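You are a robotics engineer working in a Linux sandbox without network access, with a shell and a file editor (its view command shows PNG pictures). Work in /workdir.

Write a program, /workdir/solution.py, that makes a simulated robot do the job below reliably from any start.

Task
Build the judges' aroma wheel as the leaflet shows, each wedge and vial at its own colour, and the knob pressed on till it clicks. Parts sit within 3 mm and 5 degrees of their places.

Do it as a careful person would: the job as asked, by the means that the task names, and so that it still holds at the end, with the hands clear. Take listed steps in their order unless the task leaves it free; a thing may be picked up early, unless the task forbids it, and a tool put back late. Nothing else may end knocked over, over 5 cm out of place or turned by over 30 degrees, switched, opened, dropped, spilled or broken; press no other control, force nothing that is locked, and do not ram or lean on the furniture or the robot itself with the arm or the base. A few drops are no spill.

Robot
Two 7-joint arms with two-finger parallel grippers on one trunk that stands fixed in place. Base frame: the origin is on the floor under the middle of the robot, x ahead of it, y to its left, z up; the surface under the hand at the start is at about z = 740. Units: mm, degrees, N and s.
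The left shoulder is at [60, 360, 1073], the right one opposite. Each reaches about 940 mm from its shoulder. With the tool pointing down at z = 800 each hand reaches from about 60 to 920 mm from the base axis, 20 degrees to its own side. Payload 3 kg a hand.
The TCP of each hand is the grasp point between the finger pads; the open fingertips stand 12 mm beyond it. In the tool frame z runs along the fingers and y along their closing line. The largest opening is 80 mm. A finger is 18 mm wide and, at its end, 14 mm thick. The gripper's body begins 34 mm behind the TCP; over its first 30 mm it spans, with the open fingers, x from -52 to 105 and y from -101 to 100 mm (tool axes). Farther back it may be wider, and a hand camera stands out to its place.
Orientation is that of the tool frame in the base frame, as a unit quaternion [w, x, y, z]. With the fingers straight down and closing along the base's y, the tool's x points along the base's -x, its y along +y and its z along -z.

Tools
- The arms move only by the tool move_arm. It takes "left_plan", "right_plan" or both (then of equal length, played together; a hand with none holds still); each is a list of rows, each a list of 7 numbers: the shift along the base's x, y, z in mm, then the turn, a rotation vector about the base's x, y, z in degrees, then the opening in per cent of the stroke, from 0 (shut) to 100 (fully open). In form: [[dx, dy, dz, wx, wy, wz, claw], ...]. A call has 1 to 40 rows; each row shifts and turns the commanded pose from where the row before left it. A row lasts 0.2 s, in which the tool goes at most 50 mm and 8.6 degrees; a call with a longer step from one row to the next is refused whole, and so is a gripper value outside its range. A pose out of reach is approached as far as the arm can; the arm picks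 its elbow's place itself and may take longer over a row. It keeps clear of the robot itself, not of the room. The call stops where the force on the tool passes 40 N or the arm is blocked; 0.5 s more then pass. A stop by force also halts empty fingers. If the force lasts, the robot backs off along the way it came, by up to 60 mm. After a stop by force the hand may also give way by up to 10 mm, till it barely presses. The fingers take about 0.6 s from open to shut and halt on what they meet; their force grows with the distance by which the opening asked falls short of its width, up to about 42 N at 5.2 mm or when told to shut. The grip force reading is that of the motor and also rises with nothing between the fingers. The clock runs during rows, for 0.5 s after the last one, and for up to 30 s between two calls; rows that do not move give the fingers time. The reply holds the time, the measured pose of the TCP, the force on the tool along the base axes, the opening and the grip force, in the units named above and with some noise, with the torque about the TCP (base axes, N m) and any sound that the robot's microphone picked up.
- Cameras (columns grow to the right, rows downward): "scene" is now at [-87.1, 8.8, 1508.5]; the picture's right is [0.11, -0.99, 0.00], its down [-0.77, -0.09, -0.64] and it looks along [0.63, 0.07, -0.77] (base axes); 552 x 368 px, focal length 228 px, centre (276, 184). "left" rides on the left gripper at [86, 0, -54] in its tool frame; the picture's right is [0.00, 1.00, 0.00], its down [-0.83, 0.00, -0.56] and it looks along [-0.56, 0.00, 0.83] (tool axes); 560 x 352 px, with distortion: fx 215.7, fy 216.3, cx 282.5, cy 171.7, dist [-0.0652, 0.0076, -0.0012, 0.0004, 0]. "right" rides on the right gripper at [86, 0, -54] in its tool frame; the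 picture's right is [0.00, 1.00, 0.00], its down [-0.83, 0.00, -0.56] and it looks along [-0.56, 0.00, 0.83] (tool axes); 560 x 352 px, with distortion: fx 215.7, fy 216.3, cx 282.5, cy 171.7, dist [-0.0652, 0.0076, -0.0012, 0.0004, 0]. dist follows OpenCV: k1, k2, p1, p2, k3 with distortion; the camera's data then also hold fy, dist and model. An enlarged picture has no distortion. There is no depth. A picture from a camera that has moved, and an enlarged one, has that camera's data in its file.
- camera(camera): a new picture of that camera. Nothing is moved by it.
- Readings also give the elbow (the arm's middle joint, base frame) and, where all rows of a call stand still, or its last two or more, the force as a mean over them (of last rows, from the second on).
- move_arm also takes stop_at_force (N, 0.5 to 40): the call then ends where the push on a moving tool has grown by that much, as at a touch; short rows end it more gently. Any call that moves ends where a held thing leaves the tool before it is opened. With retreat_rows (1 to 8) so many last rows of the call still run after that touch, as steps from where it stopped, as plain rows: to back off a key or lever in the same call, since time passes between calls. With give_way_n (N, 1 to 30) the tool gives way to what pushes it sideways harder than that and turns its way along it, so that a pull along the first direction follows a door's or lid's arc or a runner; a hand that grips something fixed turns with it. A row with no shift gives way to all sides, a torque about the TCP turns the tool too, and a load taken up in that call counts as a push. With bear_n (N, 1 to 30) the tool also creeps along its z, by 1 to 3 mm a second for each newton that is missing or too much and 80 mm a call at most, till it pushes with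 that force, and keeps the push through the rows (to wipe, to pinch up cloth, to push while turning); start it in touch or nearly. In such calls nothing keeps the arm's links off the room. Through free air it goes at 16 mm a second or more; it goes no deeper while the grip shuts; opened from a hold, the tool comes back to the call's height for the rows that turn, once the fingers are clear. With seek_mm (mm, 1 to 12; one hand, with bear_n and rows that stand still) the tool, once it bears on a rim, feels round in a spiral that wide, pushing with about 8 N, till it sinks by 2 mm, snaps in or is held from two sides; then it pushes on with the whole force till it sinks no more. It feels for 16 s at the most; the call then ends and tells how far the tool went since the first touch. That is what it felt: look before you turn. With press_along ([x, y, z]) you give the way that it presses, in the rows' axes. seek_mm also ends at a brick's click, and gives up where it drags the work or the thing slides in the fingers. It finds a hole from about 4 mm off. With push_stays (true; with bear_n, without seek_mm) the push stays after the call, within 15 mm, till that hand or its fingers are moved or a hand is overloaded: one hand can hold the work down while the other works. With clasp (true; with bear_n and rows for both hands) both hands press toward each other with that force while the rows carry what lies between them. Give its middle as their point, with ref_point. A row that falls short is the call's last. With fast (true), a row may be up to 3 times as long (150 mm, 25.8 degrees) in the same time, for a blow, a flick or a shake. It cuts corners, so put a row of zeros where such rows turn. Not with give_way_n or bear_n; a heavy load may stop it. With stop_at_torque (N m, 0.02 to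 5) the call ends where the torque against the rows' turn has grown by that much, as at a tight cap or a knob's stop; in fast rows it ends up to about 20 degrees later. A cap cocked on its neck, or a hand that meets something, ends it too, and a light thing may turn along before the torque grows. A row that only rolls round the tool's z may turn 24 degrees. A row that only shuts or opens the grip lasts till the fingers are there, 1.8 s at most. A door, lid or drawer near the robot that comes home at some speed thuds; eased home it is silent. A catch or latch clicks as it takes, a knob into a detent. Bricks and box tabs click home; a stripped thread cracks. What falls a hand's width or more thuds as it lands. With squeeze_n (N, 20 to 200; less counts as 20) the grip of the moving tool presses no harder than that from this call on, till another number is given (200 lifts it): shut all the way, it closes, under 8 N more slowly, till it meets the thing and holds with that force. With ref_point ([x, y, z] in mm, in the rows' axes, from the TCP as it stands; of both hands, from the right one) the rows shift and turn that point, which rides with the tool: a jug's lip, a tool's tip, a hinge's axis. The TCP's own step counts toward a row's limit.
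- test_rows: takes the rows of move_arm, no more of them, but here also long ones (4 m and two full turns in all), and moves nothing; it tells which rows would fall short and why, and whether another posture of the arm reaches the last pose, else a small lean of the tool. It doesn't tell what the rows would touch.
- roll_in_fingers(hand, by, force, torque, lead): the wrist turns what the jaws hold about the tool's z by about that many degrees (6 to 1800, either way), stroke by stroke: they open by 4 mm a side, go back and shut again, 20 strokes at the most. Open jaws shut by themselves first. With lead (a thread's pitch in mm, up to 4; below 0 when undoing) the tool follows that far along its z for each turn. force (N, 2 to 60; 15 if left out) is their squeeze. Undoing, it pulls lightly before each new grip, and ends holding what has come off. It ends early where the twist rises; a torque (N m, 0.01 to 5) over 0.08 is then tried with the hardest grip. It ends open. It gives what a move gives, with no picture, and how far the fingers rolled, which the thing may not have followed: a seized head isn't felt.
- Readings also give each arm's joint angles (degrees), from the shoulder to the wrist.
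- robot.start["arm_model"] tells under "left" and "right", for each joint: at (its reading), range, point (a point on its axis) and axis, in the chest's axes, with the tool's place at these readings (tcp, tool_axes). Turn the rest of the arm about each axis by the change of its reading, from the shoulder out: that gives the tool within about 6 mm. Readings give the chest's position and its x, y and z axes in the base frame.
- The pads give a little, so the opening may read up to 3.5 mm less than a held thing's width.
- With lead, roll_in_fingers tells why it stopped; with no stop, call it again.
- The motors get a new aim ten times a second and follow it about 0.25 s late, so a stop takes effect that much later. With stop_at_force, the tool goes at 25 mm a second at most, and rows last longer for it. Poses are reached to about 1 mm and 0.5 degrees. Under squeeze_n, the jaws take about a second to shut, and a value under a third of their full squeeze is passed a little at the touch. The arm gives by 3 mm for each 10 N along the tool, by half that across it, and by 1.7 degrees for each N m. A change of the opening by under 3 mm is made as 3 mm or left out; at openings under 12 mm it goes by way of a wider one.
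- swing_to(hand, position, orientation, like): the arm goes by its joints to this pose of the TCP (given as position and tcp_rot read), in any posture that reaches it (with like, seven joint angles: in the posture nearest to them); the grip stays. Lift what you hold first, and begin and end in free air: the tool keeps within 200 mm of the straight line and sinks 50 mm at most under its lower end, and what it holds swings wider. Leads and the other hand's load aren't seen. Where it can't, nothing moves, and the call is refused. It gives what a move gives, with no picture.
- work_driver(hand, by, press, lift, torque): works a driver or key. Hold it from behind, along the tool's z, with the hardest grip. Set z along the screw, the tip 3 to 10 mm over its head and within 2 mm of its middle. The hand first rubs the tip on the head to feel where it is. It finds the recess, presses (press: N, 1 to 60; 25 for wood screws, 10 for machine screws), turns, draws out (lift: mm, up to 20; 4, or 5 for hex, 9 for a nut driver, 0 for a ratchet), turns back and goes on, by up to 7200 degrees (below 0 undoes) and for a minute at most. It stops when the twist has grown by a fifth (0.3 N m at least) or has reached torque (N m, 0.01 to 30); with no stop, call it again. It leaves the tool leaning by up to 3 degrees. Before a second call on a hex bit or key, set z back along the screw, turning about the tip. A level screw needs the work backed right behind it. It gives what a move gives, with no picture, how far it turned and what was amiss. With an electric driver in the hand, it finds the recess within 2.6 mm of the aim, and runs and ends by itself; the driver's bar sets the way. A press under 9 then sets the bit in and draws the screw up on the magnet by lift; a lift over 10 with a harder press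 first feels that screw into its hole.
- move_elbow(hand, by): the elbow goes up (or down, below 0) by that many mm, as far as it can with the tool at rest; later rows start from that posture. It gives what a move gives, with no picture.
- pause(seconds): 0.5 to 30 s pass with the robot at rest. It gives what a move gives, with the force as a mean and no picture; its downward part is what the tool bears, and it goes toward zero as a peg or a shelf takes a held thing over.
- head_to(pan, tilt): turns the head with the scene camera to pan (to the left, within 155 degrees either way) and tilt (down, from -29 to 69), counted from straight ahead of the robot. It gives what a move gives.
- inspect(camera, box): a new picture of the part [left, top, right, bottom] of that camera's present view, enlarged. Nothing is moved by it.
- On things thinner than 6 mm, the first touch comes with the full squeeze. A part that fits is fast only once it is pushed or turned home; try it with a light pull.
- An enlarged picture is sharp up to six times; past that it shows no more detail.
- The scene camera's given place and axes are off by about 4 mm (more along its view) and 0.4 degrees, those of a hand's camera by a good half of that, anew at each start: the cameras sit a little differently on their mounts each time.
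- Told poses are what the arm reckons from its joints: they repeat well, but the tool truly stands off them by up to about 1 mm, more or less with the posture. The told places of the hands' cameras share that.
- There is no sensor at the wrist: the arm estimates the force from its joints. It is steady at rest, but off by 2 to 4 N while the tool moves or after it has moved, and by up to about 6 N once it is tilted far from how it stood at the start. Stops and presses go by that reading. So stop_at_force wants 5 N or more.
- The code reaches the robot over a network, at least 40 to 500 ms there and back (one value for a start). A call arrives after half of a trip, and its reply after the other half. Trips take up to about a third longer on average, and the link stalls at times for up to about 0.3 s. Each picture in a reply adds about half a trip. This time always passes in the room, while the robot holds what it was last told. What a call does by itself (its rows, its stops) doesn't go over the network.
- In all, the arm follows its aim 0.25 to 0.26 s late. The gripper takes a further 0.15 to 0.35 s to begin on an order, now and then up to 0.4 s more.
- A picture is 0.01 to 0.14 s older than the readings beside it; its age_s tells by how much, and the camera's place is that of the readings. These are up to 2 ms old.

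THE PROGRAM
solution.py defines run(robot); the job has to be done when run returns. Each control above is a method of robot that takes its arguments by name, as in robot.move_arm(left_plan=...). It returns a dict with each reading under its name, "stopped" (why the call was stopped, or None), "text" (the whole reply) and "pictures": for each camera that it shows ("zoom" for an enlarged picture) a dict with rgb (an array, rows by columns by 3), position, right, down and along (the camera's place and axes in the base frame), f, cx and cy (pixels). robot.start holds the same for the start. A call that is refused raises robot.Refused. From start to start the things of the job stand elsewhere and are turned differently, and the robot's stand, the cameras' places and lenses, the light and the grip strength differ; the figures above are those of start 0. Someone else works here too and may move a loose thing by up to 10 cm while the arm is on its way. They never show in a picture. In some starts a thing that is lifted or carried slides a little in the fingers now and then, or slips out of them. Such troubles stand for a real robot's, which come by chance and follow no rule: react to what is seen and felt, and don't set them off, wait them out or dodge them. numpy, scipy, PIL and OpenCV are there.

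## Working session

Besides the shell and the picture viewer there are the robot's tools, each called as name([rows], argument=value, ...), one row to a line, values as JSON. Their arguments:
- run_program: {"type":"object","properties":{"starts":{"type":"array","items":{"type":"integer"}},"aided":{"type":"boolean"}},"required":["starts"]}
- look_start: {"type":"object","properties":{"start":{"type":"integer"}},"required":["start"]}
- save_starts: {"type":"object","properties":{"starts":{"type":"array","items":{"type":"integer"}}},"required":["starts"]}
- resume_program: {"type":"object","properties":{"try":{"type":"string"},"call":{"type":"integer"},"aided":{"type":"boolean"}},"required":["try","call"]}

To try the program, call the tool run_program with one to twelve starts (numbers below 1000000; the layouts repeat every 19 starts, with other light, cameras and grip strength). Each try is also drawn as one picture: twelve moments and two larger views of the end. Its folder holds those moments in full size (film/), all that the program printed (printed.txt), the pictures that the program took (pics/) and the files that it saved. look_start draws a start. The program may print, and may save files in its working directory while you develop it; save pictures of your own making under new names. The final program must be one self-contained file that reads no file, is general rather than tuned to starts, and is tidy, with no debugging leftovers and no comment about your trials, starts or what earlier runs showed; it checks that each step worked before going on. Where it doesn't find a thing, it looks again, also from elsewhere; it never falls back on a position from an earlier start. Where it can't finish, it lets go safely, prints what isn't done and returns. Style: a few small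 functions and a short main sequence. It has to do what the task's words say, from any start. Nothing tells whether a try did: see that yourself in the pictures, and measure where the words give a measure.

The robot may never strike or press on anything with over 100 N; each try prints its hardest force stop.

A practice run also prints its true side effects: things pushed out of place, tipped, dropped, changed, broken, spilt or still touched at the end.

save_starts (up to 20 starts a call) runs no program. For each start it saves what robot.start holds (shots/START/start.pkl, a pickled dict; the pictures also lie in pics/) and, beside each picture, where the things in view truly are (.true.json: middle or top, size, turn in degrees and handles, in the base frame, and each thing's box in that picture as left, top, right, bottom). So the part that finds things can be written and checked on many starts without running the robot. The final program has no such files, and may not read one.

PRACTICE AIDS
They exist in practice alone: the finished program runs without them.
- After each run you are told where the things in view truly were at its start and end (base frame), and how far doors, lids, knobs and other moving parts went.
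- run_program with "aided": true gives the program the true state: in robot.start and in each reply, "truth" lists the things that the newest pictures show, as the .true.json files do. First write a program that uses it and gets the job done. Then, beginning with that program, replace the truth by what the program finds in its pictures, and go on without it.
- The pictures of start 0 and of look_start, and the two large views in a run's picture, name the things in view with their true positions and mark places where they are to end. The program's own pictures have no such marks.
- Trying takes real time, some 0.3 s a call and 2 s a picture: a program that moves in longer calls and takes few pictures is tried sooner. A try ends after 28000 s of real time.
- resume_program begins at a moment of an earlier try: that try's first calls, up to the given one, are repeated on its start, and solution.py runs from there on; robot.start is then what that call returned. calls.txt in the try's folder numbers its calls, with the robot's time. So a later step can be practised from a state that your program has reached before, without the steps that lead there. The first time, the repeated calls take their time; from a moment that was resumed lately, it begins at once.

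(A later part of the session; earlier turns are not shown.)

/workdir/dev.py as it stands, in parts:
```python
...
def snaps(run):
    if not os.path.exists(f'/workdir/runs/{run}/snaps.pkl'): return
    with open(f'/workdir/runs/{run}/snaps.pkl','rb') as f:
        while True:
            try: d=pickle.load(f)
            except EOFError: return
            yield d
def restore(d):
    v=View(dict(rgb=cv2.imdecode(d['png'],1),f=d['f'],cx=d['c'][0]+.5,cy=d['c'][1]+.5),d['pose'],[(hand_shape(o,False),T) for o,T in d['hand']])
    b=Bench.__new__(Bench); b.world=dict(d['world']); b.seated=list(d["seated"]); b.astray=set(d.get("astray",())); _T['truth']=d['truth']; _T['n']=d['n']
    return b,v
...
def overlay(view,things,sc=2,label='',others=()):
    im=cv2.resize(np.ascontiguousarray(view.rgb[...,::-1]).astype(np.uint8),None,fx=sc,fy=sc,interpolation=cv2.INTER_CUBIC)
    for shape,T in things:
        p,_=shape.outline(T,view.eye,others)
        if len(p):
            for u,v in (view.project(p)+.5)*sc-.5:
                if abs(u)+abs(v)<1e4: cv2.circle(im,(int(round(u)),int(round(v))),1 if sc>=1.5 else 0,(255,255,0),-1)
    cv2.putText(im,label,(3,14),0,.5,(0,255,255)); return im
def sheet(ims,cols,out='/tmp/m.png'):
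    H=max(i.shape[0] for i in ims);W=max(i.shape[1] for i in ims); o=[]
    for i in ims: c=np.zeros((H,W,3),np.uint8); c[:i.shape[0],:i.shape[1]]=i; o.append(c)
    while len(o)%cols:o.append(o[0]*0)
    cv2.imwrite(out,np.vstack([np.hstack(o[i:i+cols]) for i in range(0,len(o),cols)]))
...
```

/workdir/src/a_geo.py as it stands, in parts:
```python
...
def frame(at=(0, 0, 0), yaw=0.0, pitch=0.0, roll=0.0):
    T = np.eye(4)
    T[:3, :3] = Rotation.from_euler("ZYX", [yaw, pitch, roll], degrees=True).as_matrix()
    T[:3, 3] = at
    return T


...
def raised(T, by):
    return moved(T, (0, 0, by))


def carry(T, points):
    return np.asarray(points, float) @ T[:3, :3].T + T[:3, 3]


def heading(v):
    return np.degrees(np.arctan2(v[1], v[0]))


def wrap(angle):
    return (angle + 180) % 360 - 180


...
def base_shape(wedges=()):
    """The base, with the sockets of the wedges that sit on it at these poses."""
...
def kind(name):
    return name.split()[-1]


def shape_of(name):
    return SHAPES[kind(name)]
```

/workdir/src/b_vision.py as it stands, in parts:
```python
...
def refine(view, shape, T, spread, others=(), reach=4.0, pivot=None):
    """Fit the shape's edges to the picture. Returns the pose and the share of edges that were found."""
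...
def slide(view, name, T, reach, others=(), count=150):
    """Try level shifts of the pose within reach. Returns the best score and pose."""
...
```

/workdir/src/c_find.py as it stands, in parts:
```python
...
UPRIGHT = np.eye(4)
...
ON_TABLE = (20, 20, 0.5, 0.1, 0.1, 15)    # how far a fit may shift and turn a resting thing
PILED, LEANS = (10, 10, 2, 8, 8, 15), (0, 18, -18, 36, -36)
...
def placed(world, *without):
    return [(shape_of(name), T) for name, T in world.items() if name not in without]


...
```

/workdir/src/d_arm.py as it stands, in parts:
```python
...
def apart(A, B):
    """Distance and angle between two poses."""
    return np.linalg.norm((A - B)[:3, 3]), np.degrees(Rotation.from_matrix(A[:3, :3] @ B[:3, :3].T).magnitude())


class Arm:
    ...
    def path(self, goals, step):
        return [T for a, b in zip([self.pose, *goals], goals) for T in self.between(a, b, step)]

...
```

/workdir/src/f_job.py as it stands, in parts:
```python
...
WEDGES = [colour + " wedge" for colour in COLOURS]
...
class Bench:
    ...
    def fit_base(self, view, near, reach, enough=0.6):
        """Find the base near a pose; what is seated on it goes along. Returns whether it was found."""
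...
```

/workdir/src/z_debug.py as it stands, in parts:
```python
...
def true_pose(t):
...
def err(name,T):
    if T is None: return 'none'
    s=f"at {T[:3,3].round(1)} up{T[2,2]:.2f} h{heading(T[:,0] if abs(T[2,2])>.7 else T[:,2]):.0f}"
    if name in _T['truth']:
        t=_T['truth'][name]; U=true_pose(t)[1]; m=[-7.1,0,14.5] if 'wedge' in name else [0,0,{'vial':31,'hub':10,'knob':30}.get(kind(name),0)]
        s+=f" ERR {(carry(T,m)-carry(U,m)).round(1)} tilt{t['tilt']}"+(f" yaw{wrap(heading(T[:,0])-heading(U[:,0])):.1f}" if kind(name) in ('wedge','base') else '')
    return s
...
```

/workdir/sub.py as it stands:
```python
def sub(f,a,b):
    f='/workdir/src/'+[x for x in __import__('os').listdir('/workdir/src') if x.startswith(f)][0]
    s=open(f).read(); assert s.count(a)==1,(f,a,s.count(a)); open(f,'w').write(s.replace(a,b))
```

```bash
cd /workdir && python - <<'E'
from sub import sub
sub('c','''        leans = [(p, r) for p in LEANS for r in (LEANS if rest is UPRIGHT else [0]) if np.hypot(p, r) < 45]
''','''        leans = [(p, r) for p in LEANS for r in (LEANS if rest is UPRIGHT else [0]) if np.hypot(p, r) < 45]
        if rest is UPRIGHT and kind(name) in ("vial", "knob"):    # tall things can't stand aslant
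            leans = [(0, 0)]
''')
E
grep -a "MOVED.*vial\|find brown vial\|update brown vial" runs/018_start41/log.txt | cut -c1-200; grep -a "purple vial" runs/017_start31/log.txt | tail -22 | cut -c1-200; grep -a "MOVED.*vial\|find brown vial\|update brown vial" runs/018_start37/log.txt | cut -c1-200
```

```text
[11 11s 29r] find brown vial 0.52 at [ 620.3 -249.3  740. ] up1.00 h-1 ERR [-0.7  4.7 -0. ] tilt0
[58 105s 141r] find brown vial 0.51 at [ 620.2 -249.3  740. ] up1.00 h-1 ERR [-0.8  4.7 -0. ] tilt0
[140 276s 377r] find brown vial 0.53 at [ 620.4 -249.3  740. ] up1.00 h-1 ERR [-0.6  4.7 -0. ] tilt0
[160 321s 451r] find brown vial 0.52 at [ 620.4 -249.3  740. ] up1.00 h-1 ERR [-0.6  4.7 -0. ] tilt0
[193 401s 578r] update brown vial 0.42 at [ 620.5 -253.3  740. ] up1.00 h0 ERR [-0.5  0.7 -0. ] tilt0
[208 430s 643r] update brown vial 0.14 at [609.9   0.3 762.5] up1.00 h5 ERR [20.7 -9.7 -0.5] tilt0
[216 448s 672r] update brown vial 0.15 at [613.4  -1.5 762.5] up1.00 h5 ERR [ 23.2 -11.5  -0.5] tilt0
[227 476s 710r] update brown vial 0.04 at [593.2  10.1 762.5] up1.00 h5 ERR [ 3.1  0.  -0.5] tilt0
[233 488s 751r] find brown vial 0.20 at [654.8  16.  779.6] up0.37 h-176 ERR [36.   4.2 -3.1] tilt0
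[236 512s 774r] find brown vial 0.16 at [577.1 -27.7 772.8] up0.23 h49 ERR [  7.  -14.9 -14.1] tilt0
[239 520s 787r] find brown vial 0.17 at [652.8  50.8 750.5] up0.23 h179 ERR [ 32.6  41.1 -36.3] tilt0
[245 531s 814r] find brown vial 0.20 at [654.8  15.9 779.6] up0.36 h-177 ERR [36.   4.1 -3.1] tilt0
[248 552s 837r] find brown vial 0.27 at [578.3   0.4 814.7] up-0.29 h34 ERR [13.   6.9 11.7] tilt0
[252 562s 853r] update brown vial 0.04 at [563.1  -4.9 814.7] up-0.29 h31 ERR [-1.3  0.2 11.7] tilt0
[254 573s 868r] find brown vial 0.13 at [511.6 -59.2 752.6] up0.99 h-0 ERR [-75.6 -67.2 -10.6] tilt0
[258 585s 884r] find brown vial 0.24 at [561.1 -62.2 773.3] up-0.19 h64 ERR [-15.7 -44.7 -26.4] tilt0
[264 596s 912r] find brown vial 0.20 at [654.8  15.8 779.5] up0.37 h-177 ERR [36.1  4.1 -3.1] tilt0
[266 618s 930r] find brown vial 0.20 at [638.5  50.7 765.7] up0.36 h148 ERR [ 24.  56. -17.] tilt0
[269 630s 947r] find brown vial 0.24 at [676.3  15.2 771.7] up-0.16 h162 ERR [ 57.3  14.7 -27.2] tilt0
[276 643s 982r] find brown vial 0.19 at [654.9  15.9 779.5] up0.37 h-177 ERR [36.1  4.2 -3.1] tilt0
[278 666s 1004r] find brown vial 0.02 at [ 595.7 -140.3  755.2] up0.94 h5 ERR [   2.3 -140.5   -9.6] tilt0
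[282 680s 1022r] find brown vial 0.14 at [517.1 -30.7 776.9] up-0.26 h57 ERR [-56.4 -15.6 -25. ] tilt0
[284 689s 1036r] find brown vial 0.13 at [661.8  43.7 775.8] up0.17 h152 ERR [ 44.8  47.9 -12.8] tilt0
[290 699s 1068r] find brown vial 0.20 at [654.7  15.9 779.5] up0.37 h-177 ERR [36.   4.2 -3.1] tilt0
[117 233s 304r]    near purple vial 0.28 at [ 595.3 -392.5  744.9] up1.00 h0 ERR [ 0.3 -0.5 -0.1] tilt0
[162 327s 423r]    near purple vial 0.27 at [ 594.  -391.4  744.9] up1.00 h4 ERR [-1.   0.6 -0.1] tilt0
[176 354s 459r]    near purple vial 0.31 at [ 594.1 -392.6  744.9] up1.00 h5 ERR [-0.9 -0.6 -0.1] tilt0
[182 359s 475r] find purple vial 0.39 at [ 593.6 -407.5  745. ] up1.00 h0 ERR [ -1.4 -15.5  -0. ] tilt0
[185 370s 483r]    near purple vial 0.28 at [ 593.6 -392.5  745. ] up1.00 h-1 ERR [-1.4 -0.4  0. ] tilt0
[199 405s 640r]    near purple vial 0.34 at [ 594.5 -391.7  745. ] up1.00 h-1 ERR [-0.5  0.3 -0. ] tilt0
[228 462s 733r] plan purple vial right cost -0.02 tip 0 to [596.7 -49.7 763.5] 1.00
[232 471s 744r] update purple vial [27.9 27.1] at [ 594.3 -392.3  745. ] up1.00 h-0 ERR [-0.7 -0.3 -0. ] tilt0
[232 471s 744r] plan purple vial right cost -0.04 tip 0 to [596.7 -49.7 763.5] 1.00
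[237 481s 755r] LOST purple vial
[240 485s 760r] HUNT purple vial
[246 489s 772r] find purple vial 0.17 at [ 571.7 -343.5  740. ] up1.00 h0 ERR [-22.3  17.5  -2. ] tilt90
[251 494s 782r] find purple vial 0.17 at [ 571.7 -343.4  740. ] up1.00 h0 ERR [-22.3  17.6  -2. ] tilt90
[254 504s 788r] find purple vial 0.13 at [ 569.6 -321.1  740. ] up1.00 h-0 ERR [-24.4  39.9  -2. ] tilt90
[256 507s 792r] find purple vial 0.15 at [552.3 -60.2 750.8] up0.01 h78 ERR [-35.4 331.1 -22. ] tilt90
[261 516s 803r] find purple vial 0.21 at [ 568.7 -293.4  740. ] up1.00 h0 ERR [-25.3  67.6  -2. ] tilt90
[263 520s 808r] find purple vial 0.13 at [537.5 -17.5 740. ] up1.00 h0 ERR [-56.5 343.5  -2. ] tilt90
[267 527s 818r] find purple vial 0.14 at [ 587.5 -318.6  745. ] up1.00 h0 ERR [-6.5 42.4  3. ] tilt90
[270 532s 824r] find purple vial 0.14 at [ 586.6 -347.3  745. ] up1.00 h1 ERR [-7.4 13.7  3. ] tilt90
[274 540s 833r] find purple vial 0.14 at [555.8 -29.1 740. ] up1.00 h-1 ERR [-38.2 331.9  -2. ] tilt90
[277 544s 838r] find purple vial 0.00 none
[283 548s 849r] find purple vial 0.16 at [ 571.7 -343.4  740. ] up1.00 h0 ERR [-22.3  17.6  -2. ] tilt90
[11 9s 26r] find brown vial 0.53 at [ 543.1 -167.   740. ] up1.00 h0 ERR [7.1 1.  0. ] tilt0
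[30 47s 91r] find brown vial 0.52 at [ 543.1 -167.   740. ] up1.00 h0 ERR [7.1 1.  0. ] tilt0
[82 150s 245r] find brown vial 0.52 at [ 542.9 -166.9  740. ] up1.00 h-0 ERR [6.9 1.1 0. ] tilt0
[120 223s 359r] find brown vial 0.53 at [ 543.1 -167.   740. ] up1.00 h0 ERR [7.1 1.  0. ] tilt0
[185 340s 558r] find brown vial 0.52 at [ 543.1 -167.   740. ] up1.00 h-0 ERR [7.1 1.  0. ] tilt0
[190 361s 618r] find brown vial 0.53 at [ 543.1 -167.   740. ] up1.00 h0 ERR [7.1 1.  0. ] tilt0
[235 478s 819r] update brown vial 0.49 at [ 536.6 -168.8  740. ] up1.00 h-3 ERR [ 0.6 -0.8  0. ] tilt0
[262 545s 1002r] find brown vial 0.35 at [720.7   8.7 752.2] up1.00 h0 ERR [ 43.7   3.  -30.8] tilt0
[265 570s 1025r] update brown vial 0.03 at [705.8  17.3 752.2] up1.00 h0 ERR [ 28.9  11.6 -30.8] tilt0
[269 586s 1050r] find brown vial 0.19 at [640.    9.9 778.2] up0.92 h2 ERR [-48.    3.1  -7.3] tilt0
[271 594s 1062r] find brown vial 0.27 at [689.9   8.1 775.1] up1.00 h-2 ERR [13.8  1.5 -7.9] tilt0
[276 609s 1082r] update brown vial 0.23 at [777.8  17.8 770.3] up-0.13 h163 ERR [ 72.4  21.  -47.9] tilt0
[282 621s 1119r] find brown vial 0.29 at [698.   9. 774.] up1.00 h-1 ERR [20.1  2.9 -9. ] tilt0
[285 644s 1140r] update brown vial 0.22 at [623.2 -48.  787.1] up0.21 h54 ERR [-35.  -29.5 -20.3] tilt0
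[291 656s 1176r] find brown vial 0.35 at [720.7   8.7 752.2] up1.00 h0 ERR [ 43.8   3.  -30.8] tilt0
[294 680s 1202r] update brown vial 0.04 at [706.1  17.  752.2] up1.00 h-0 ERR [ 29.2  11.3 -30.8] tilt0
[300 692s 1233r] find brown vial 0.32 at [720.5   8.6 752.2] up1.00 h0 ERR [ 43.8   2.9 -30.8] tilt0
[304 716s 1258r] update brown vial 0.04 at [705.9  18.1 752.2] up1.00 h0 ERR [ 29.1  12.5 -30.8] tilt0
[306 724s 1273r] find brown vial 0.22 at [691.8  57.6 750.7] up0.23 h-150 ERR [-10.4  36.6 -56.1] tilt0
[313 736s 1306r] find brown vial 0.30 at [697.4   9.5 774.2] up1.00 h0 ERR [19.9  3.  -8.9] tilt0
[316 760s 1333r] update brown vial 0.14 at [713.1  -1.  774.2] up1.00 h-1 ERR [35.5 -7.5 -8.9] tilt0
[324 774s 1356r] update brown vial 0.16 at [713.1  -3.5 774.2] up1.00 h-6 ERR [35.5 -9.8 -8.9] tilt0
[332 789s 1383r] update brown vial 0.13 at [720.1  -4.3 774.2] up1.00 h-4 ERR [ 42.5 -10.7  -8.9] tilt0
[340 805s 1408r] update brown vial 0.12 at [717.9  -5.7 774.2] up1.00 h-4 ERR [ 40.3 -12.1  -8.9] tilt0
[348 820s 1436r] update brown vial 0.21 at [623.5 -44.6 774.8] up0.19 h54 ERR [-34.7 -25.9 -33.2] tilt0
[352 835s 1457r] update brown vial 0.08 at [638.3 -50.8 774.8] up0.19 h57 ERR [-20.9 -31.4 -33.2] tilt0
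[358 848s 1487r] find brown vial 0.33 at [720.7   8.8 752.2] up1.00 h0 ERR [ 43.8   3.1 -30.8] tilt0
[361 872s 1511r] update brown vial 0.04 at [706.1  18.5 752.2] up1.00 h1 ERR [ 29.2  12.9 -30.8] tilt0
[363 880s 1523r] find brown vial 0.15 at [679.3 -14.3 752.9] up0.97 h1 ERR [ -3.9 -21.9 -31. ] tilt0
[365 887s 1534r] find brown vial 0.21 at [683.4   6.9 774.2] up1.00 h1 ERR [ 8.9  1.3 -8.8] tilt0
[372 899s 1566r] find brown vial 0.32 at [721.8   8.7 752.2] up1.00 h0 ERR [ 44.4   3.  -30.8] tilt0
[375 922s 1580r] update brown vial 0.09 at [714.    3.7 752.2] up1.00 h-1 ERR [ 36.5  -1.9 -30.8] tilt0
```

```bash
cd /workdir && cat > t27.py <<'E'
# fit_base regression on place/check snaps
from dev import *
E=[]
for r in sorted(os.path.basename(p) for p in glob.glob('runs/'+sys.argv[1])):
    out=[]
    for k,d in enumerate(snaps(r)):
        if d['tag'] not in('place','check') or 'base' not in d['truth']: continue
        b,v=restore(d)
        if d['tag']=='place':
            name,pose,held,final=d['args']
            if not final: continue
            v.blind.append((shape_of(name),pose@held))
        U=true_pose(d['truth']['base'])[1]; y0=wrap(heading(b.world['base'][:,0])-heading(U[:,0]))
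        N=[]
        def note(*a): N.append(a)
        ok=b.fit_base(v,b.world['base'],9); T=b.world['base']; e=(T-U)[:2,3]; y=wrap(heading(T[:,0])-heading(U[:,0])); f=N[0][2]
        E.append((f,np.linalg.norm(e),abs(y)))
        if not ok or np.linalg.norm(e)>2.2 or abs(y)>1.5 or abs(y0)>2.5: out.append(f"{d['n']}{d['tag'][0]} ok{ok} f{f:.2f} e{e.round(1)} y{y0:.1f}->{y:.1f}")
    print(r,*out,sep=' | ',flush=True)
E=np.array(E); print(len(E),np.percentile(E,[0,5,50,95,100],axis=0))
E
(time python t27.py '018_*') 2>&1 | cut -c1-900 &
(time python t27.py '017_start2*') > /tmp/o2 2>&1; wait; cat /tmp/o2 | cut -c1-900
```

```text
[25 0s 0r] base [98.92 98.92 98.92 74.21 74.77] 0.99 at [659.7 -49.9 739.8] up1.00 h-180 ERR [-0.3  0.1 -0.2] tilt0 yaw0.1
Traceback (most recent call last):
  File "/workdir/t27.py", line 16, in <module>
    ok=b.fit_base(v,b.world['base'],9); T=b.world['base']; e=(T-U)[:2,3]; y=wrap(heading(T[:,0])-heading(U[:,0])); f=N[0][2]
                                                                                                                     ~^^^
IndexError: list index out of range

real	0m0.890s
user	0m0.815s
sys	0m0.072s
[21 0s 0r] base [79.89 79.37 79.37 64.17 59.87] 0.80 at [710.7 -50.8 741.2] up1.00 h180 ERR [ 0.7 -0.8  1.2] tilt0 yaw-0.3
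Traceback (most recent call last):
  File "/workdir/t27.py", line 16, in <module>
    ok=b.fit_base(v,b.world['base'],9); T=b.world['base']; e=(T-U)[:2,3]; y=wrap(heading(T[:,0])-heading(U[:,0])); f=N[0][2]
                                                                                                                     ~^^^
IndexError: list index out of range

real	0m0.876s
user	0m0.802s
sys	0m0.060s
```

```bash
cd /workdir && sed -i 's/^        def note(\*a): N.append(a)/        sys.modules["dev"].note=lambda *a: N.append(a)/' t27.py
(time python t27.py '018_*') 2>&1 | cut -c1-900 &
(time python t27.py '017_start2*') > /tmp/o2 2>&1; wait; cat /tmp/o2 | cut -c1-900
```

```text
018_start31 | 127p okTrue f0.72 e[ 0.2 -0.1] y-0.4->3.6
018_start35
018_start37 | 226p okTrue f0.82 e[ 0.4 -0.3] y8.4->0.1 | 232c okTrue f0.83 e[0.4 0.2] y9.4->0.0 | 241p okTrue f0.77 e[ 0.9 -0.2] y12.1->0.3 | 246p okTrue f0.79 e[ 1.2 -0.1] y12.1->0.4 | 256c okTrue f0.78 e[ 1.2 -0. ] y12.2->0.3
018_start38 | 87c okTrue f0.72 e[ 1.7 -1.6] y0.2->0.4
018_start39
018_start40
018_start41 | 149p okTrue f0.79 e[0.3 0.8] y5.1->-0.1 | 183p okTrue f0.82 e[0.6 1.3] y5.0->-0.2 | 190c okTrue f0.83 e[0.6 1. ] y6.3->-0.2 | 199p okTrue f0.72 e[0.6 0.4] y7.0->0.5 | 205c okTrue f0.77 e[0.4 0.4] y6.8->0.2
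018_start42
018_start43 | 161c okTrue f0.66 e[ 0.5 -2.2] y-0.0->-0.1 | 241p okTrue f0.79 e[-0.5  0.3] y-7.1->0.0 | 246c okTrue f0.82 e[-0.4  0.4] y-8.0->0.0
018_start44
126 [[0.61 0.09 0.  ]
 [0.68 0.22 0.01]
 [0.84 0.76 0.12]
 [0.96 1.55 0.49]
 [0.99 2.27 3.55]]

real	0m48.511s
user	0m48.055s
sys	0m0.168s
017_start20
017_start22
017_start26 | 96p okFalse f0.34 e[ 0.4 -0.9] y0.4->0.4
017_start28
017_start29
120 [[0.34 0.07 0.  ]
 [0.73 0.21 0.01]
 [0.85 0.68 0.12]
 [0.95 1.4  0.42]
 [0.99 1.71 0.66]]

real	0m45.331s
user	0m44.910s
sys	0m0.150s
```

```bash
cd /workdir && cat > t28.py <<'E'
from dev import *
ims=[]
for a in sys.argv[1:]:
    r,n=a.split(':')
    for d in snaps(r):
        if d['n']==int(n):
            b,v=restore(d)
            if d['tag']=='place':
                name,pose,held,final=d['args']; v.blind.append((shape_of(name),pose@held))
            print(a,d['tag'],d['args'][0],b.seated,[ (n,err(n,b.world[n])) for n in b.seated])
            b.fit_base(v,b.world['base'],9,0)
            riders={n:np.linalg.inv(b.world['base'])@b.world[n] for n in b.seated}
            ims.append(overlay(v,[(base_shape([riders[n] for n in WEDGES if n in riders]),b.world['base'])],1.3,a,[*v.blind,*[(shape_of(n),raised(b.world[n],-1.5)) for n in b.seated]]))
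sheet(ims,2)
E
python t28.py 018_start31:127 017_start26:96 | cut -c1-1000; grep -a "^\[12[0-9] \|^\[13[0-2] " runs/018_start31/log.txt | cut -c1-220;  grep -a "^\[9[5-9] \|^\[10[0-2] " runs/017_start26/log.txt | cut -c1-220
```

```text
018_start31:127 place green wedge ['purple wedge', 'red wedge', 'yellow wedge'] [('purple wedge', 'at [598.9 -65.5 753.8] up1.00 h179 ERR [  1.7 -14.7   0.5] tilt0 yaw-0.8'), ('red wedge', 'at [ 640.2 -125.2  753.9] up1.00 h-108 ERR [  0.4 -15.6   0.5] tilt0 yaw-0.4'), ('yellow wedge', 'at [ 712.2 -104.5  753.9] up1.00 h-37 ERR [  0.7 -16.3   0.6] tilt0 yaw-0.0')]
[127 0s 0r] base [35.69 33.5  71.77 64.72 71.39] 0.72 at [660.2 -50.1 740.2] up1.00 h-176 ERR [ 0.2 -0.1  0.2] tilt0 yaw3.6
017_start26:96 place brown wedge ['purple wedge', 'red wedge', 'yellow wedge', 'green wedge'] [('purple wedge', 'at [647.9  -0.7 754.1] up1.00 h-180 ERR [ 0.6 -0.8  0.8] tilt0 yaw0.3'), ('red wedge', 'at [692.5 -61.7 754.2] up1.00 h-108 ERR [ 1.4 -2.   0.8] tilt0 yaw0.5'), ('yellow wedge', 'at [761.2 -37.6 754.3] up1.00 h-37 ERR [-0.5 -0.5  0.9] tilt0 yaw-0.8'), ('green wedge', 'at [761.7  37.9 754.6] up1.00 h36 ERR [-0.   0.5  1. ] tilt0 yaw0.1')]
[96 0s 1r] base [34.39 30.04 16.63 33.62 29.32] 0.34 at [707.    0.3 740.3] up1.00 h180 ERR [-3.   0.3  0.3] tilt0 yaw-0.3
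[120 262s 389r] base 0 0.44 at [659.2 -59.6 740. ] up1.00 h179 ERR [-0.8 -9.6 -0. ] tilt0 yaw-0.8
[120 262s 389r] base -4 0.46 at [659.  -59.6 740. ] up1.00 h176 ERR [-1.  -9.6  0. ] tilt0 yaw-3.6
[120 262s 389r] base 4 0.41 at [657.3 -59.4 740. ] up1.00 h-176 ERR [-2.7 -9.4 -0. ] tilt0 yaw4.5
[120 262s 389r] base -8 0.44 at [659.2 -59.5 740. ] up1.00 h172 ERR [-0.8 -9.5 -0. ] tilt0 yaw-7.6
[120 262s 389r] base 8 0.43 at [658.9 -59.7 740. ] up1.00 h-172 ERR [-1.1 -9.7 -0. ] tilt0 yaw8.3
[120 262s 394r] update green wedge 0.34 at [713.6 -31.2 762.6] up0.99 h36 ERR [-1.1 -1.3  2.5] tilt7 yaw-0.4
[120 262s 395r] plan green wedge right cost 1.82 tip -10 to [713.1 -29.2 754. ] 1.00
[122 268s 399r]   move right 4 {} [714.8 -27.4 873.1] F[0.7, -0.7, -1.8] o47.5 J[8, 48, 24, 82, -22, 53, -38] 
[123 270s 399r]   elbow right [714.7 -27.7 873.2] [13.7, 45.9, 17.0, 82.2, -14.7, 51.4, -41.4]
[124 274s 403r]   move right 10 {'stop_at_force': 12} [713.9 -27.9 788.2] F[0.7, 0.7, -2.1] o47.5 J[15, 54, 15, 81, -16, 45, -41] 
[125 275s 405r]   stay right 0 {} [713.9 -28.  788.4] 33.10 F[0.9, 0.8, -2.1] o33.1 J[15, 54, 15, 81, -16, 45, -41] 
[126 278s 410r]   move right 8 {} [713.  -29.2 832.5] F[2.3, 1.8, -1.5] o33.1 J[9, 49, 20, 87, -11, 41, -46] 
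[127 278s 412r] SLID [52.4 66.1 65.3 53.8 54.5 61.7 68.4 38.7 44.  36.3] [-0.9 -0.1  2.4 -0.6 -1.   1.2] at [713.1 -27.1 804.3] up1.00 h35 ERR [-0.6 -0.4  0.7] tilt1 yaw-0.3
[127 278s 412r] base 0 0.91 at [659.9 -50.6 740.3] up1.00 h-180 ERR [-0.1 -0.6  0.3] tilt0 yaw0.1
[128 281s 417r]   move right 4 {'stop_at_force': 10} [711.2 -14.6 794.1] F[2.8, 1.0, -2.7] o33.1 J[12, 54, 19, 84, -13, 39, -45] 
[129 283s 421r]   move right 6 {'stop_at_force': 8} [711.1 -14.4 782.2] F[1.1, 2.6, -2.6] o32.8 J[12, 55, 18, 83, -13, 39, -45] stopped in row 6 (right hand): FORCE tool got
[129 283s 421r] gap green wedge [ 0.2  0.3 -0.4]
[130 284s 423r]   stay right 48 {} [711.1 -14.3 782.2] 47.90 F[0.8, 2.8, -2.5] o47.9 J[12, 55, 18, 83, -13, 39, -45] 
[131 286s 424r]   move right 5 {} [711.1 -14.7 867.4] F[0.3, 1.7, -2.4] o47.9 J[11, 46, 20, 85, -11, 45, -45] 
[132 286s 425r] base 0 0.96 at [660.  -50.4 740.4] up1.00 h-180 ERR [ 0.  -0.4  0.4] tilt0 yaw0.2
[132 286s 425r] check green wedge 0.38 [-0.6 -0.8 -0.2 -0.1  1.   0.8] at [711.2 -14.  754.1] up1.00 h37 ERR [-0.3 -1.1  0.8] tilt0 yaw-0.0
[132 286s 425r] DONE green wedge
[132 286s 428r] plan brown wedge left cost 2.68 tip 0 to [640.2   9.8 754.4] 1.00
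[95 184s 259r]   elbow left [689.3  58.7 832. ] F[-0.8, 1.5, -1.6] o33.5 J[14, 44, 14, 91, -13, 47, -129] left hand out of reach, approached as far as the arm can: row 1
[96 184s 261r] SLID [62.9 54.7 65.4 63.5 57.  32.4 43.9 36.7 28.8 33.2] [-0.  -0.2 -0.5  1.1 -0.1  0.3] at [689.   59.1 807.2] up1.00 h108 ERR [0.3 1.1 0.5] tilt0 yaw0.1
[96 184s 261r] base 0 0.86 at [711.    0.3 741. ] up1.00 h-180 ERR [1.  0.3 1. ] tilt0 yaw0.4
[97 186s 265r]   move left 4 {'stop_at_force': 10} [690.9  60.3 791.9] F[1.3, -0.8, -1.4] o33.5 J[15, 48, 12, 90, -12, 42, -130] 
[98 188s 268r]   move left 7 {'stop_at_force': 8} [691.   60.3 779.6] F[-0.9, -0.1, 4.6] o33.5 J[15, 50, 12, 90, -12, 41, -129] 
[98 188s 268r] gap brown wedge [-0.1 -0.2 -0.2]
[99 190s 271r]   stay left 48 {} [691.   60.2 779.6] 47.50 F[0.2, -0.5, 1.0] o47.5 J[15, 50, 12, 90, -13, 42, -129] 
[100 192s 272r]   move left 5 {} [690.9  59.8 861.5] F[0.0, 1.4, -2.2] o47.5 J[13, 41, 14, 92, -11, 48, -129] 
[101 192s 274r] base 0 0.84 at [711.8  -0.5 740.9] up1.00 h-180 ERR [ 1.8 -0.5  0.9] tilt0 yaw0.1
[101 192s 274r] check brown wedge 0.35 [ 0.   0.2 -0.2 -0.7  1.   0.2] at [691.9  59.7 754.7] up1.00 h108 ERR [0.9 0.1 1.3] tilt0 yaw0.3
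[101 192s 274r] DONE brown wedge
[101 192s 274r] plan hub right cost 3.73 tip 0 to [711.8  -0.5 764.9] 1.00
[102 198s 281r]   move left 22 {} [ 398.6  600.  1080.2] F[1.2, -0.6, -0.8] o47.5 J[-31, -32, -7, 153, 12, 43, -46] 
```

View /tmp/m.png

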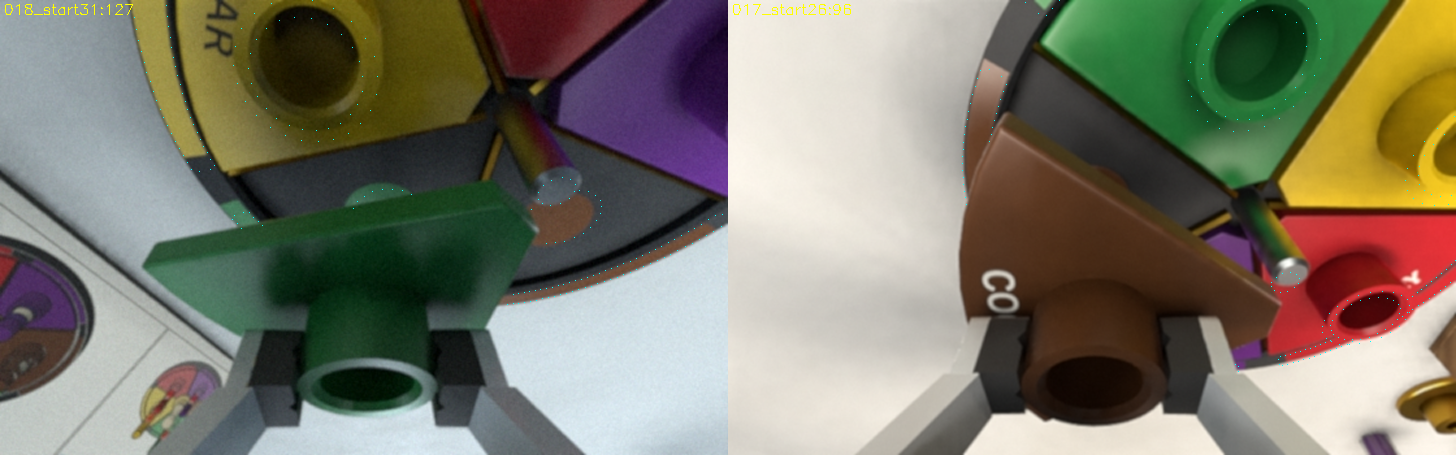

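```bash
cd /workdir && python - <<'E'
from sub import sub
sub('b','''def slide(view, name, T, reach, others=(), count=150):
    """Try level shifts of the pose within reach. Returns the best score and pose."""
    shape, middle = shape_of(name), carry(T, shape_of(name).middle)
''','''def slide(view, name, T, reach, others=(), count=150, shape=None):
    """Try level shifts of the pose within reach. Returns the best score and pose."""
    shape, middle = shape or shape_of(name), carry(T, shape_of(name).middle)
''')
sub('f','''        for turn in (0, -5, 5, -10, 10):
            others = placed(self.world, "base", *riders)
            T = slide(view, "base", near @ frame(yaw=turn), reach, others)[1]
            others += [(shape_of(name), raised(T @ where, -1.5)) for name, where in riders.items()]
            fits.append(refine(view, shape, slide(view, "base", T, 6, others)[1], ON_TABLE, others))
''','''        for turn, far in ((0, 0), (0, reach), (-4, reach), (4, reach), (-9, reach), (9, reach)):
            T = near @ frame(yaw=turn)
            for step in (far, far / 3):
                others = placed(self.world, "base", *riders)
                others += [(shape_of(name), raised(T @ where, -1.5)) for name, where in riders.items()]
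                T = slide(view, "base", T, step, others, shape=shape)[1]
            fits.append(refine(view, shape, T, ON_TABLE, others))
''')
E
(time python t27.py '018_*'; python t27.py '017_start[13]*') 2>&1 | cut -c1-900 &
(time python t27.py '017_start2*'; python t27.py '016_*') > /tmp/o2 2>&1; wait; cat /tmp/o2 | cut -c1-900
```

```text
018_start31 | 110c okTrue f0.65 e[ 0.2 -0.7] y-0.5->-2.9
018_start35
018_start37 | 226p okTrue f0.82 e[ 0.4 -0.3] y8.4->0.1 | 232c okTrue f0.83 e[0.4 0.2] y9.4->-0.0 | 241p okTrue f0.75 e[ 0.8 -0.2] y12.1->0.2 | 246p okTrue f0.78 e[ 1.2 -0.1] y12.1->0.4 | 256c okTrue f0.77 e[ 1.2 -0. ] y12.2->0.3
018_start38 | 87c okTrue f0.73 e[ 1.6 -1.5] y0.2->0.3
018_start39
018_start40
018_start41 | 149p okTrue f0.79 e[0.3 0.8] y5.1->-0.1 | 183p okTrue f0.82 e[0.6 1.3] y5.0->-0.2 | 190c okTrue f0.83 e[0.6 1. ] y6.3->-0.2 | 199p okTrue f0.72 e[0.6 0.4] y7.0->0.5 | 205c okTrue f0.77 e[0.5 0.3] y6.8->0.4
018_start42
018_start43 | 161c okTrue f0.66 e[ 0.5 -2.2] y-0.0->-0.1 | 241p okTrue f0.79 e[-0.5  0.3] y-7.1->0.0 | 246c okTrue f0.82 e[-0.4  0.4] y-8.0->0.0
018_start44
126 [[0.61 0.09 0.  ]
 [0.68 0.21 0.01]
 [0.84 0.76 0.12]
 [0.96 1.55 0.51]
 [0.99 2.25 2.94]]

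real	1m3.649s
user	1m3.046s
sys	0m0.111s
017_start19
017_start31 | 33p okFalse f0.40 e[  1.3 -16.1] y-0.5->-0.5 | 191p okTrue f0.72 e[ 0.1 -0.1] y-0.5->-3.3
017_start32
017_start33
017_start34
017_start35
017_start36
161 [[ 0.4   0.07  0.  ]
 [ 0.72  0.21  0.02]
 [ 0.85  0.7   0.14]
 [ 0.95  1.46  0.63]
 [ 0.98 16.15  3.31]]
017_start20
017_start22
017_start26
017_start28
017_start29
120 [[0.63 0.07 0.  ]
 [0.73 0.2  0.01]
 [0.85 0.64 0.13]
 [0.95 1.38 0.45]
 [0.99 1.66 0.65]]

real	1m2.922s
user	1m2.211s
sys	0m0.148s
016_start11
016_start2
016_start4
016_start5 | 98p okTrue f0.69 e[0.7 1.2] y-0.0->2.3
016_start6
016_start7 | 147p okTrue f0.73 e[ 0.2 -0.7] y4.6->0.3
016_start8 | 126p okTrue f0.71 e[0. 1.] y-0.2->2.0
016_start9
158 [[0.6  0.04 0.  ]
 [0.68 0.27 0.02]
 [0.81 0.89 0.14]
 [0.94 1.63 0.5 ]
 [0.97 1.9  2.26]]
```

```bash
cd /workdir && python t28.py 018_start31:110 017_start31:191 016_start5:98 016_start8:126 017_start31:33 016_start7:147 | cut -c1-700
```

```text
018_start31:110 check green wedge ['purple wedge', 'red wedge', 'yellow wedge'] [('purple wedge', 'at [598.8 -65.5 753.8] up1.00 h179 ERR [  1.6 -14.7   0.5] tilt0 yaw-0.8'), ('red wedge', 'at [ 640.1 -125.2  753.9] up1.00 h-108 ERR [  0.3 -15.6   0.5] tilt0 yaw-0.5'), ('yellow wedge', 'at [ 712.1 -104.6  753.9] up1.00 h-37 ERR [  0.6 -16.4   0.5] tilt0 yaw-0.1')]
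[110 0s 1r] base [27.48 35.08 64.59 32.13 36.78 40.73] 0.65 at [660.2 -50.7 740.1] up1.00 h177 ERR [ 0.2 -0.7  0.1] tilt0 yaw-2.9
017_start31:191 place green vial ['purple wedge', 'red wedge', 'yellow wedge', 'green wedge', 'brown wedge', 'hub', 'knob', 'brown vial'] [('purple wedge', 'at [598.8 -65.8 754. ] up1.00 h179 ERR [  1.9 -15.9   0.5] tilt0 yaw-1.3'), ('red wedge', 'at [ 640.6 -125.4  753.9] up1.00 h-108 ERR [ -0.2 -15.8   0.5] tilt0 yaw-0.4'), ('yellow wedge', 'at [ 713.  -103.9  753.9] up1.00 h-37 ERR [  1.5 -16.7   0.5] tilt0 yaw0.2'), ('green wedge', 'at [713.5 -30.3 753.7] up1.00 h36 ERR [  2.  -17.2   0.4] tilt0 yaw-0.3'), ('brown wedge', 'at [643.   -5.9 753.8] up1.00 h107 ERR [  2.1 -16.4   0.4] tilt0 yaw-0.5'), ('hub', 'at [661.9 -66.5 764. ] up1.00 h179 ERR [  1.9 -17.4   1. ] tilt0'), ('knob', 'at [
[191 0s 1r] base [27.56 63.74 72.13 48.15 31.79 58.18] 0.72 at [660.1 -50.1 740.2] up1.00 h177 ERR [ 0.1 -0.1  0.2] tilt0 yaw-3.3
016_start5:98 place hub ['purple wedge', 'red wedge', 'yellow wedge', 'green wedge', 'brown wedge'] [('purple wedge', 'at [ 547.3 -150.   754.8] up1.00 h180 ERR [ 0.4 -0.3  1.3] tilt0 yaw-0.2'), ('red wedge', 'at [ 592.  -212.2  754.9] up1.00 h-108 ERR [ 1.2 -2.3  1.3] tilt0 yaw-0.1'), ('yellow wedge', 'at [ 661.7 -188.2  754.9] up1.00 h-36 ERR [ 0.1 -1.2  1.5] tilt0 yaw0.0'), ('green wedge', 'at [ 662.7 -114.5  754.9] up1.00 h36 ERR [ 1.1 -1.6  1.5] tilt0 yaw-0.6'), ('brown wedge', 'at [590.6 -90.3 754.8] up1.00 h108 ERR [-0.2 -0.2  1.3] tilt0 yaw-0.3')]
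[98 0s 2r] base [59.72 59.5  54.4  69.49 53.86 52.05] 0.69 at [ 610.7 -148.8  740. ] up1.00 h-178 ERR [0.7 1.2 0. ] tilt0 yaw2.3
016_start8:126 place knob ['purple wedge', 'red wedge', 'yellow wedge', 'green wedge', 'brown wedge', 'hub'] [('purple wedge', 'at [545.2 -97.9 754.2] up1.00 h-180 ERR [-1.7  2.   0.7] tilt0 yaw0.2'), ('red wedge', 'at [ 589.3 -158.   754.3] up1.00 h-109 ERR [-1.5  1.5  0.9] tilt0 yaw-0.7'), ('yellow wedge', 'at [ 661.5 -136.4  754.4] up1.00 h-36 ERR [0.6 0.9 0.9] tilt0 yaw-0.3'), ('green wedge', 'at [661.5 -61.  754.3] up1.00 h36 ERR [-1.2  1.8  0.8] tilt0 yaw-0.3'), ('brown wedge', 'at [588.6 -38.9 754.1] up1.00 h108 ERR [-2.2  1.4  0.6] tilt0 yaw-0.5'), ('hub', 'at [609.5 -99.8 764.3] up1.00 h180 ERR [-0.5  0.3  1.3] tilt0')]
[126 0s 2r] base [70.53 70.53 65.84 70.88 63.22 64.99] 0.71 at [610.  -99.  740.1] up1.00 h-178 ERR [0.  1.  0.1] tilt0 yaw2.0
017_start31:33 place purple wedge [] []
[33 0s 3r] base [21.76 34.04 40.25 29.88 38.54 33.18] 0.40 at [666.2 -53.3 739.7] up1.00 h174 ERR [ 6.2 -3.3 -0.3] tilt0 yaw-5.7
016_start7:147 place hub ['purple wedge', 'red wedge', 'yellow wedge', 'green wedge', 'brown wedge'] [('purple wedge', 'at [637.1   0.9 753.7] up1.00 h-176 ERR [-10.2   1.4   0.4] tilt0 yaw4.3'), ('red wedge', 'at [684.7 -57.2 753.8] up1.00 h-104 ERR [-5.8  3.8  0.3] tilt0 yaw4.1'), ('yellow wedge', 'at [752.6 -28.1 753.9] up1.00 h-32 ERR [-8.5  9.6  0.4] tilt0 yaw4.1'), ('green wedge', 'at [747.6  48.4 753.9] up1.00 h40 ERR [-13.7  10.7   0.4] tilt0 yaw5.2'), ('brown wedge', 'at [675.8  64.4 753.8] up1.00 h113 ERR [-14.5   4.1   0.4] tilt0 yaw4.8')]
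[147 0s 3r] base [36.72 64.95 73.09 60.04 59.76 59.12] 0.73 at [710.2  -0.7 740.7] up1.00 h-180 ERR [ 0.2 -0.7  0.7] tilt0 yaw0.3
```

View /tmp/m.png

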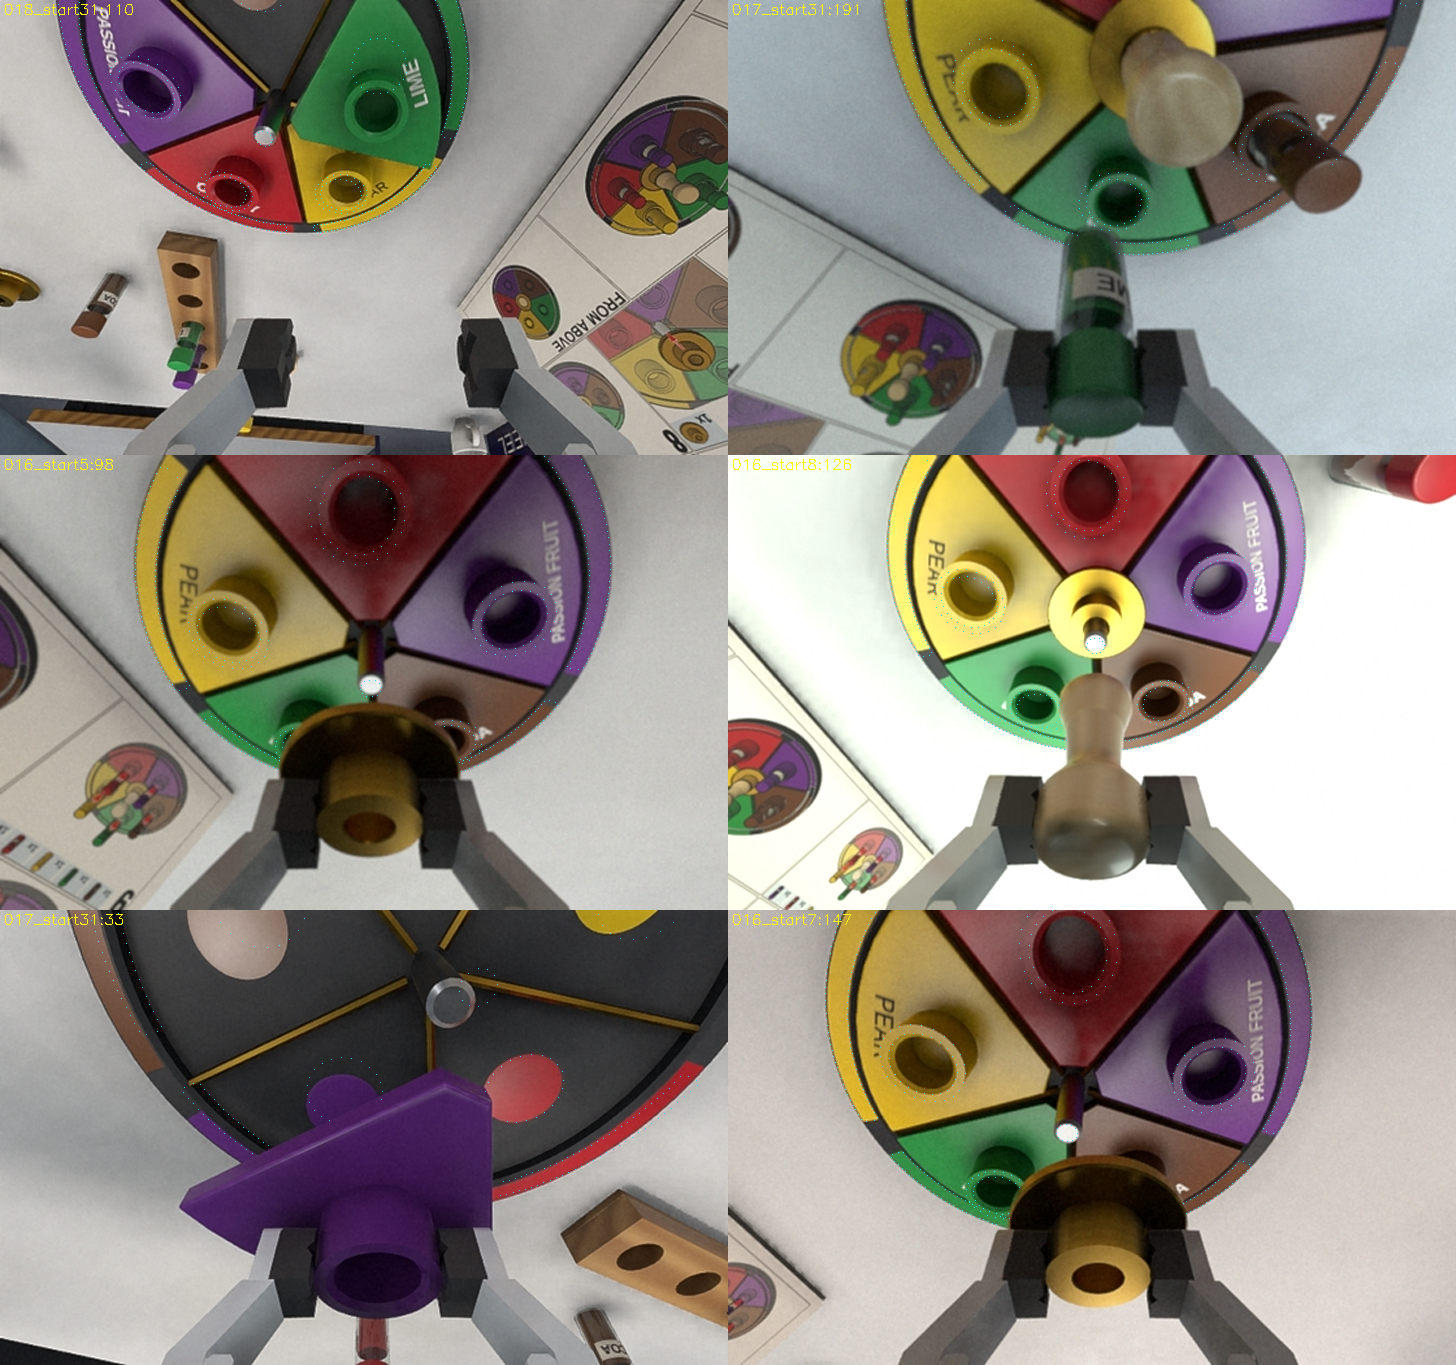

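```bash
cd /workdir && python - <<'E'
from sub import sub
sub('f','''        T, found = max(fits, key=lambda f: f[1])
        note("base"''','''        T, found = max(fits, key=lambda f: f[1] + 0.13 * (apart(f[0], near)[1] < 1.3))    # a turn needs clear evidence
        note("base"''')
sub('f','enough=0.6','enough=0.55')
sub('f','for reach in (9, 40)','for reach in (18, 45)')
sub('f','self.fit_base(view, self.world["base"], 9)','self.fit_base(view, self.world["base"], 18)')
sub('f','self.fit_base(view, self.world["base"], 15)','self.fit_base(view, self.world["base"], 18)')
E
sed -i "s/b.world\['base'\],9)/b.world['base'],18)/" t27.py
(time python t27.py '018_*'; python t27.py '017_start[13]*') 2>&1 | grep -v "^0.._start[0-9]*$" | cut -c1-900 &
(time python t27.py '017_start2*'; python t27.py '016_*'; python t27.py '015_*') > /tmp/o2 2>&1; wait; cat /tmp/o2 | grep -v "^0.._start[0-9]*$" | cut -c1-900
```

```text
018_start37 | 226p okTrue f0.82 e[ 0.4 -0.3] y8.4->0.1 | 232c okTrue f0.83 e[0.4 0.2] y9.4->-0.0 | 241p okTrue f0.75 e[ 0.8 -0.2] y12.1->0.2 | 246p okTrue f0.79 e[ 1.3 -0.1] y12.1->0.4 | 256c okTrue f0.77 e[ 1.2 -0. ] y12.2->0.3
018_start38 | 87c okTrue f0.73 e[ 1.6 -1.5] y0.2->0.3
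018_start41 | 149p okTrue f0.67 e[0.3 0.8] y5.1->4.5 | 183p okTrue f0.82 e[0.6 1.3] y5.0->-0.2 | 190c okTrue f0.83 e[0.6 1. ] y6.3->-0.2 | 199p okTrue f0.72 e[0.6 0.4] y7.0->0.5 | 205c okTrue f0.77 e[0.5 0.3] y6.8->0.4
018_start43 | 161c okTrue f0.66 e[ 0.5 -2.2] y-0.0->-0.1 | 241p okTrue f0.79 e[-0.5  0.3] y-7.1->0.0 | 246c okTrue f0.82 e[-0.4  0.4] y-8.0->0.0
126 [[0.61 0.09 0.  ]
 [0.69 0.19 0.01]
 [0.84 0.76 0.12]
 [0.96 1.55 0.5 ]
 [0.99 2.25 4.54]]

real	0m57.559s
user	0m56.988s
sys	0m0.191s
161 [[0.61 0.08 0.  ]
 [0.72 0.21 0.02]
 [0.86 0.7  0.14]
 [0.95 1.43 0.54]
 [0.98 1.65 0.97]]
120 [[0.63 0.07 0.  ]
 [0.73 0.2  0.01]
 [0.85 0.63 0.13]
 [0.95 1.38 0.45]
 [0.99 1.66 0.68]]

real	0m56.035s
user	0m55.671s
sys	0m0.128s
016_start7 | 147p okTrue f0.66 e[0.8 0.1] y4.6->3.7
158 [[0.6  0.04 0.  ]
 [0.68 0.26 0.02]
 [0.81 0.86 0.13]
 [0.94 1.63 0.49]
 [0.97 1.9  3.71]]
56 [[0.65 0.1  0.01]
 [0.72 0.16 0.02]
 [0.82 0.54 0.18]
 [0.95 1.1  0.4 ]
 [0.99 1.3  0.5 ]]
```

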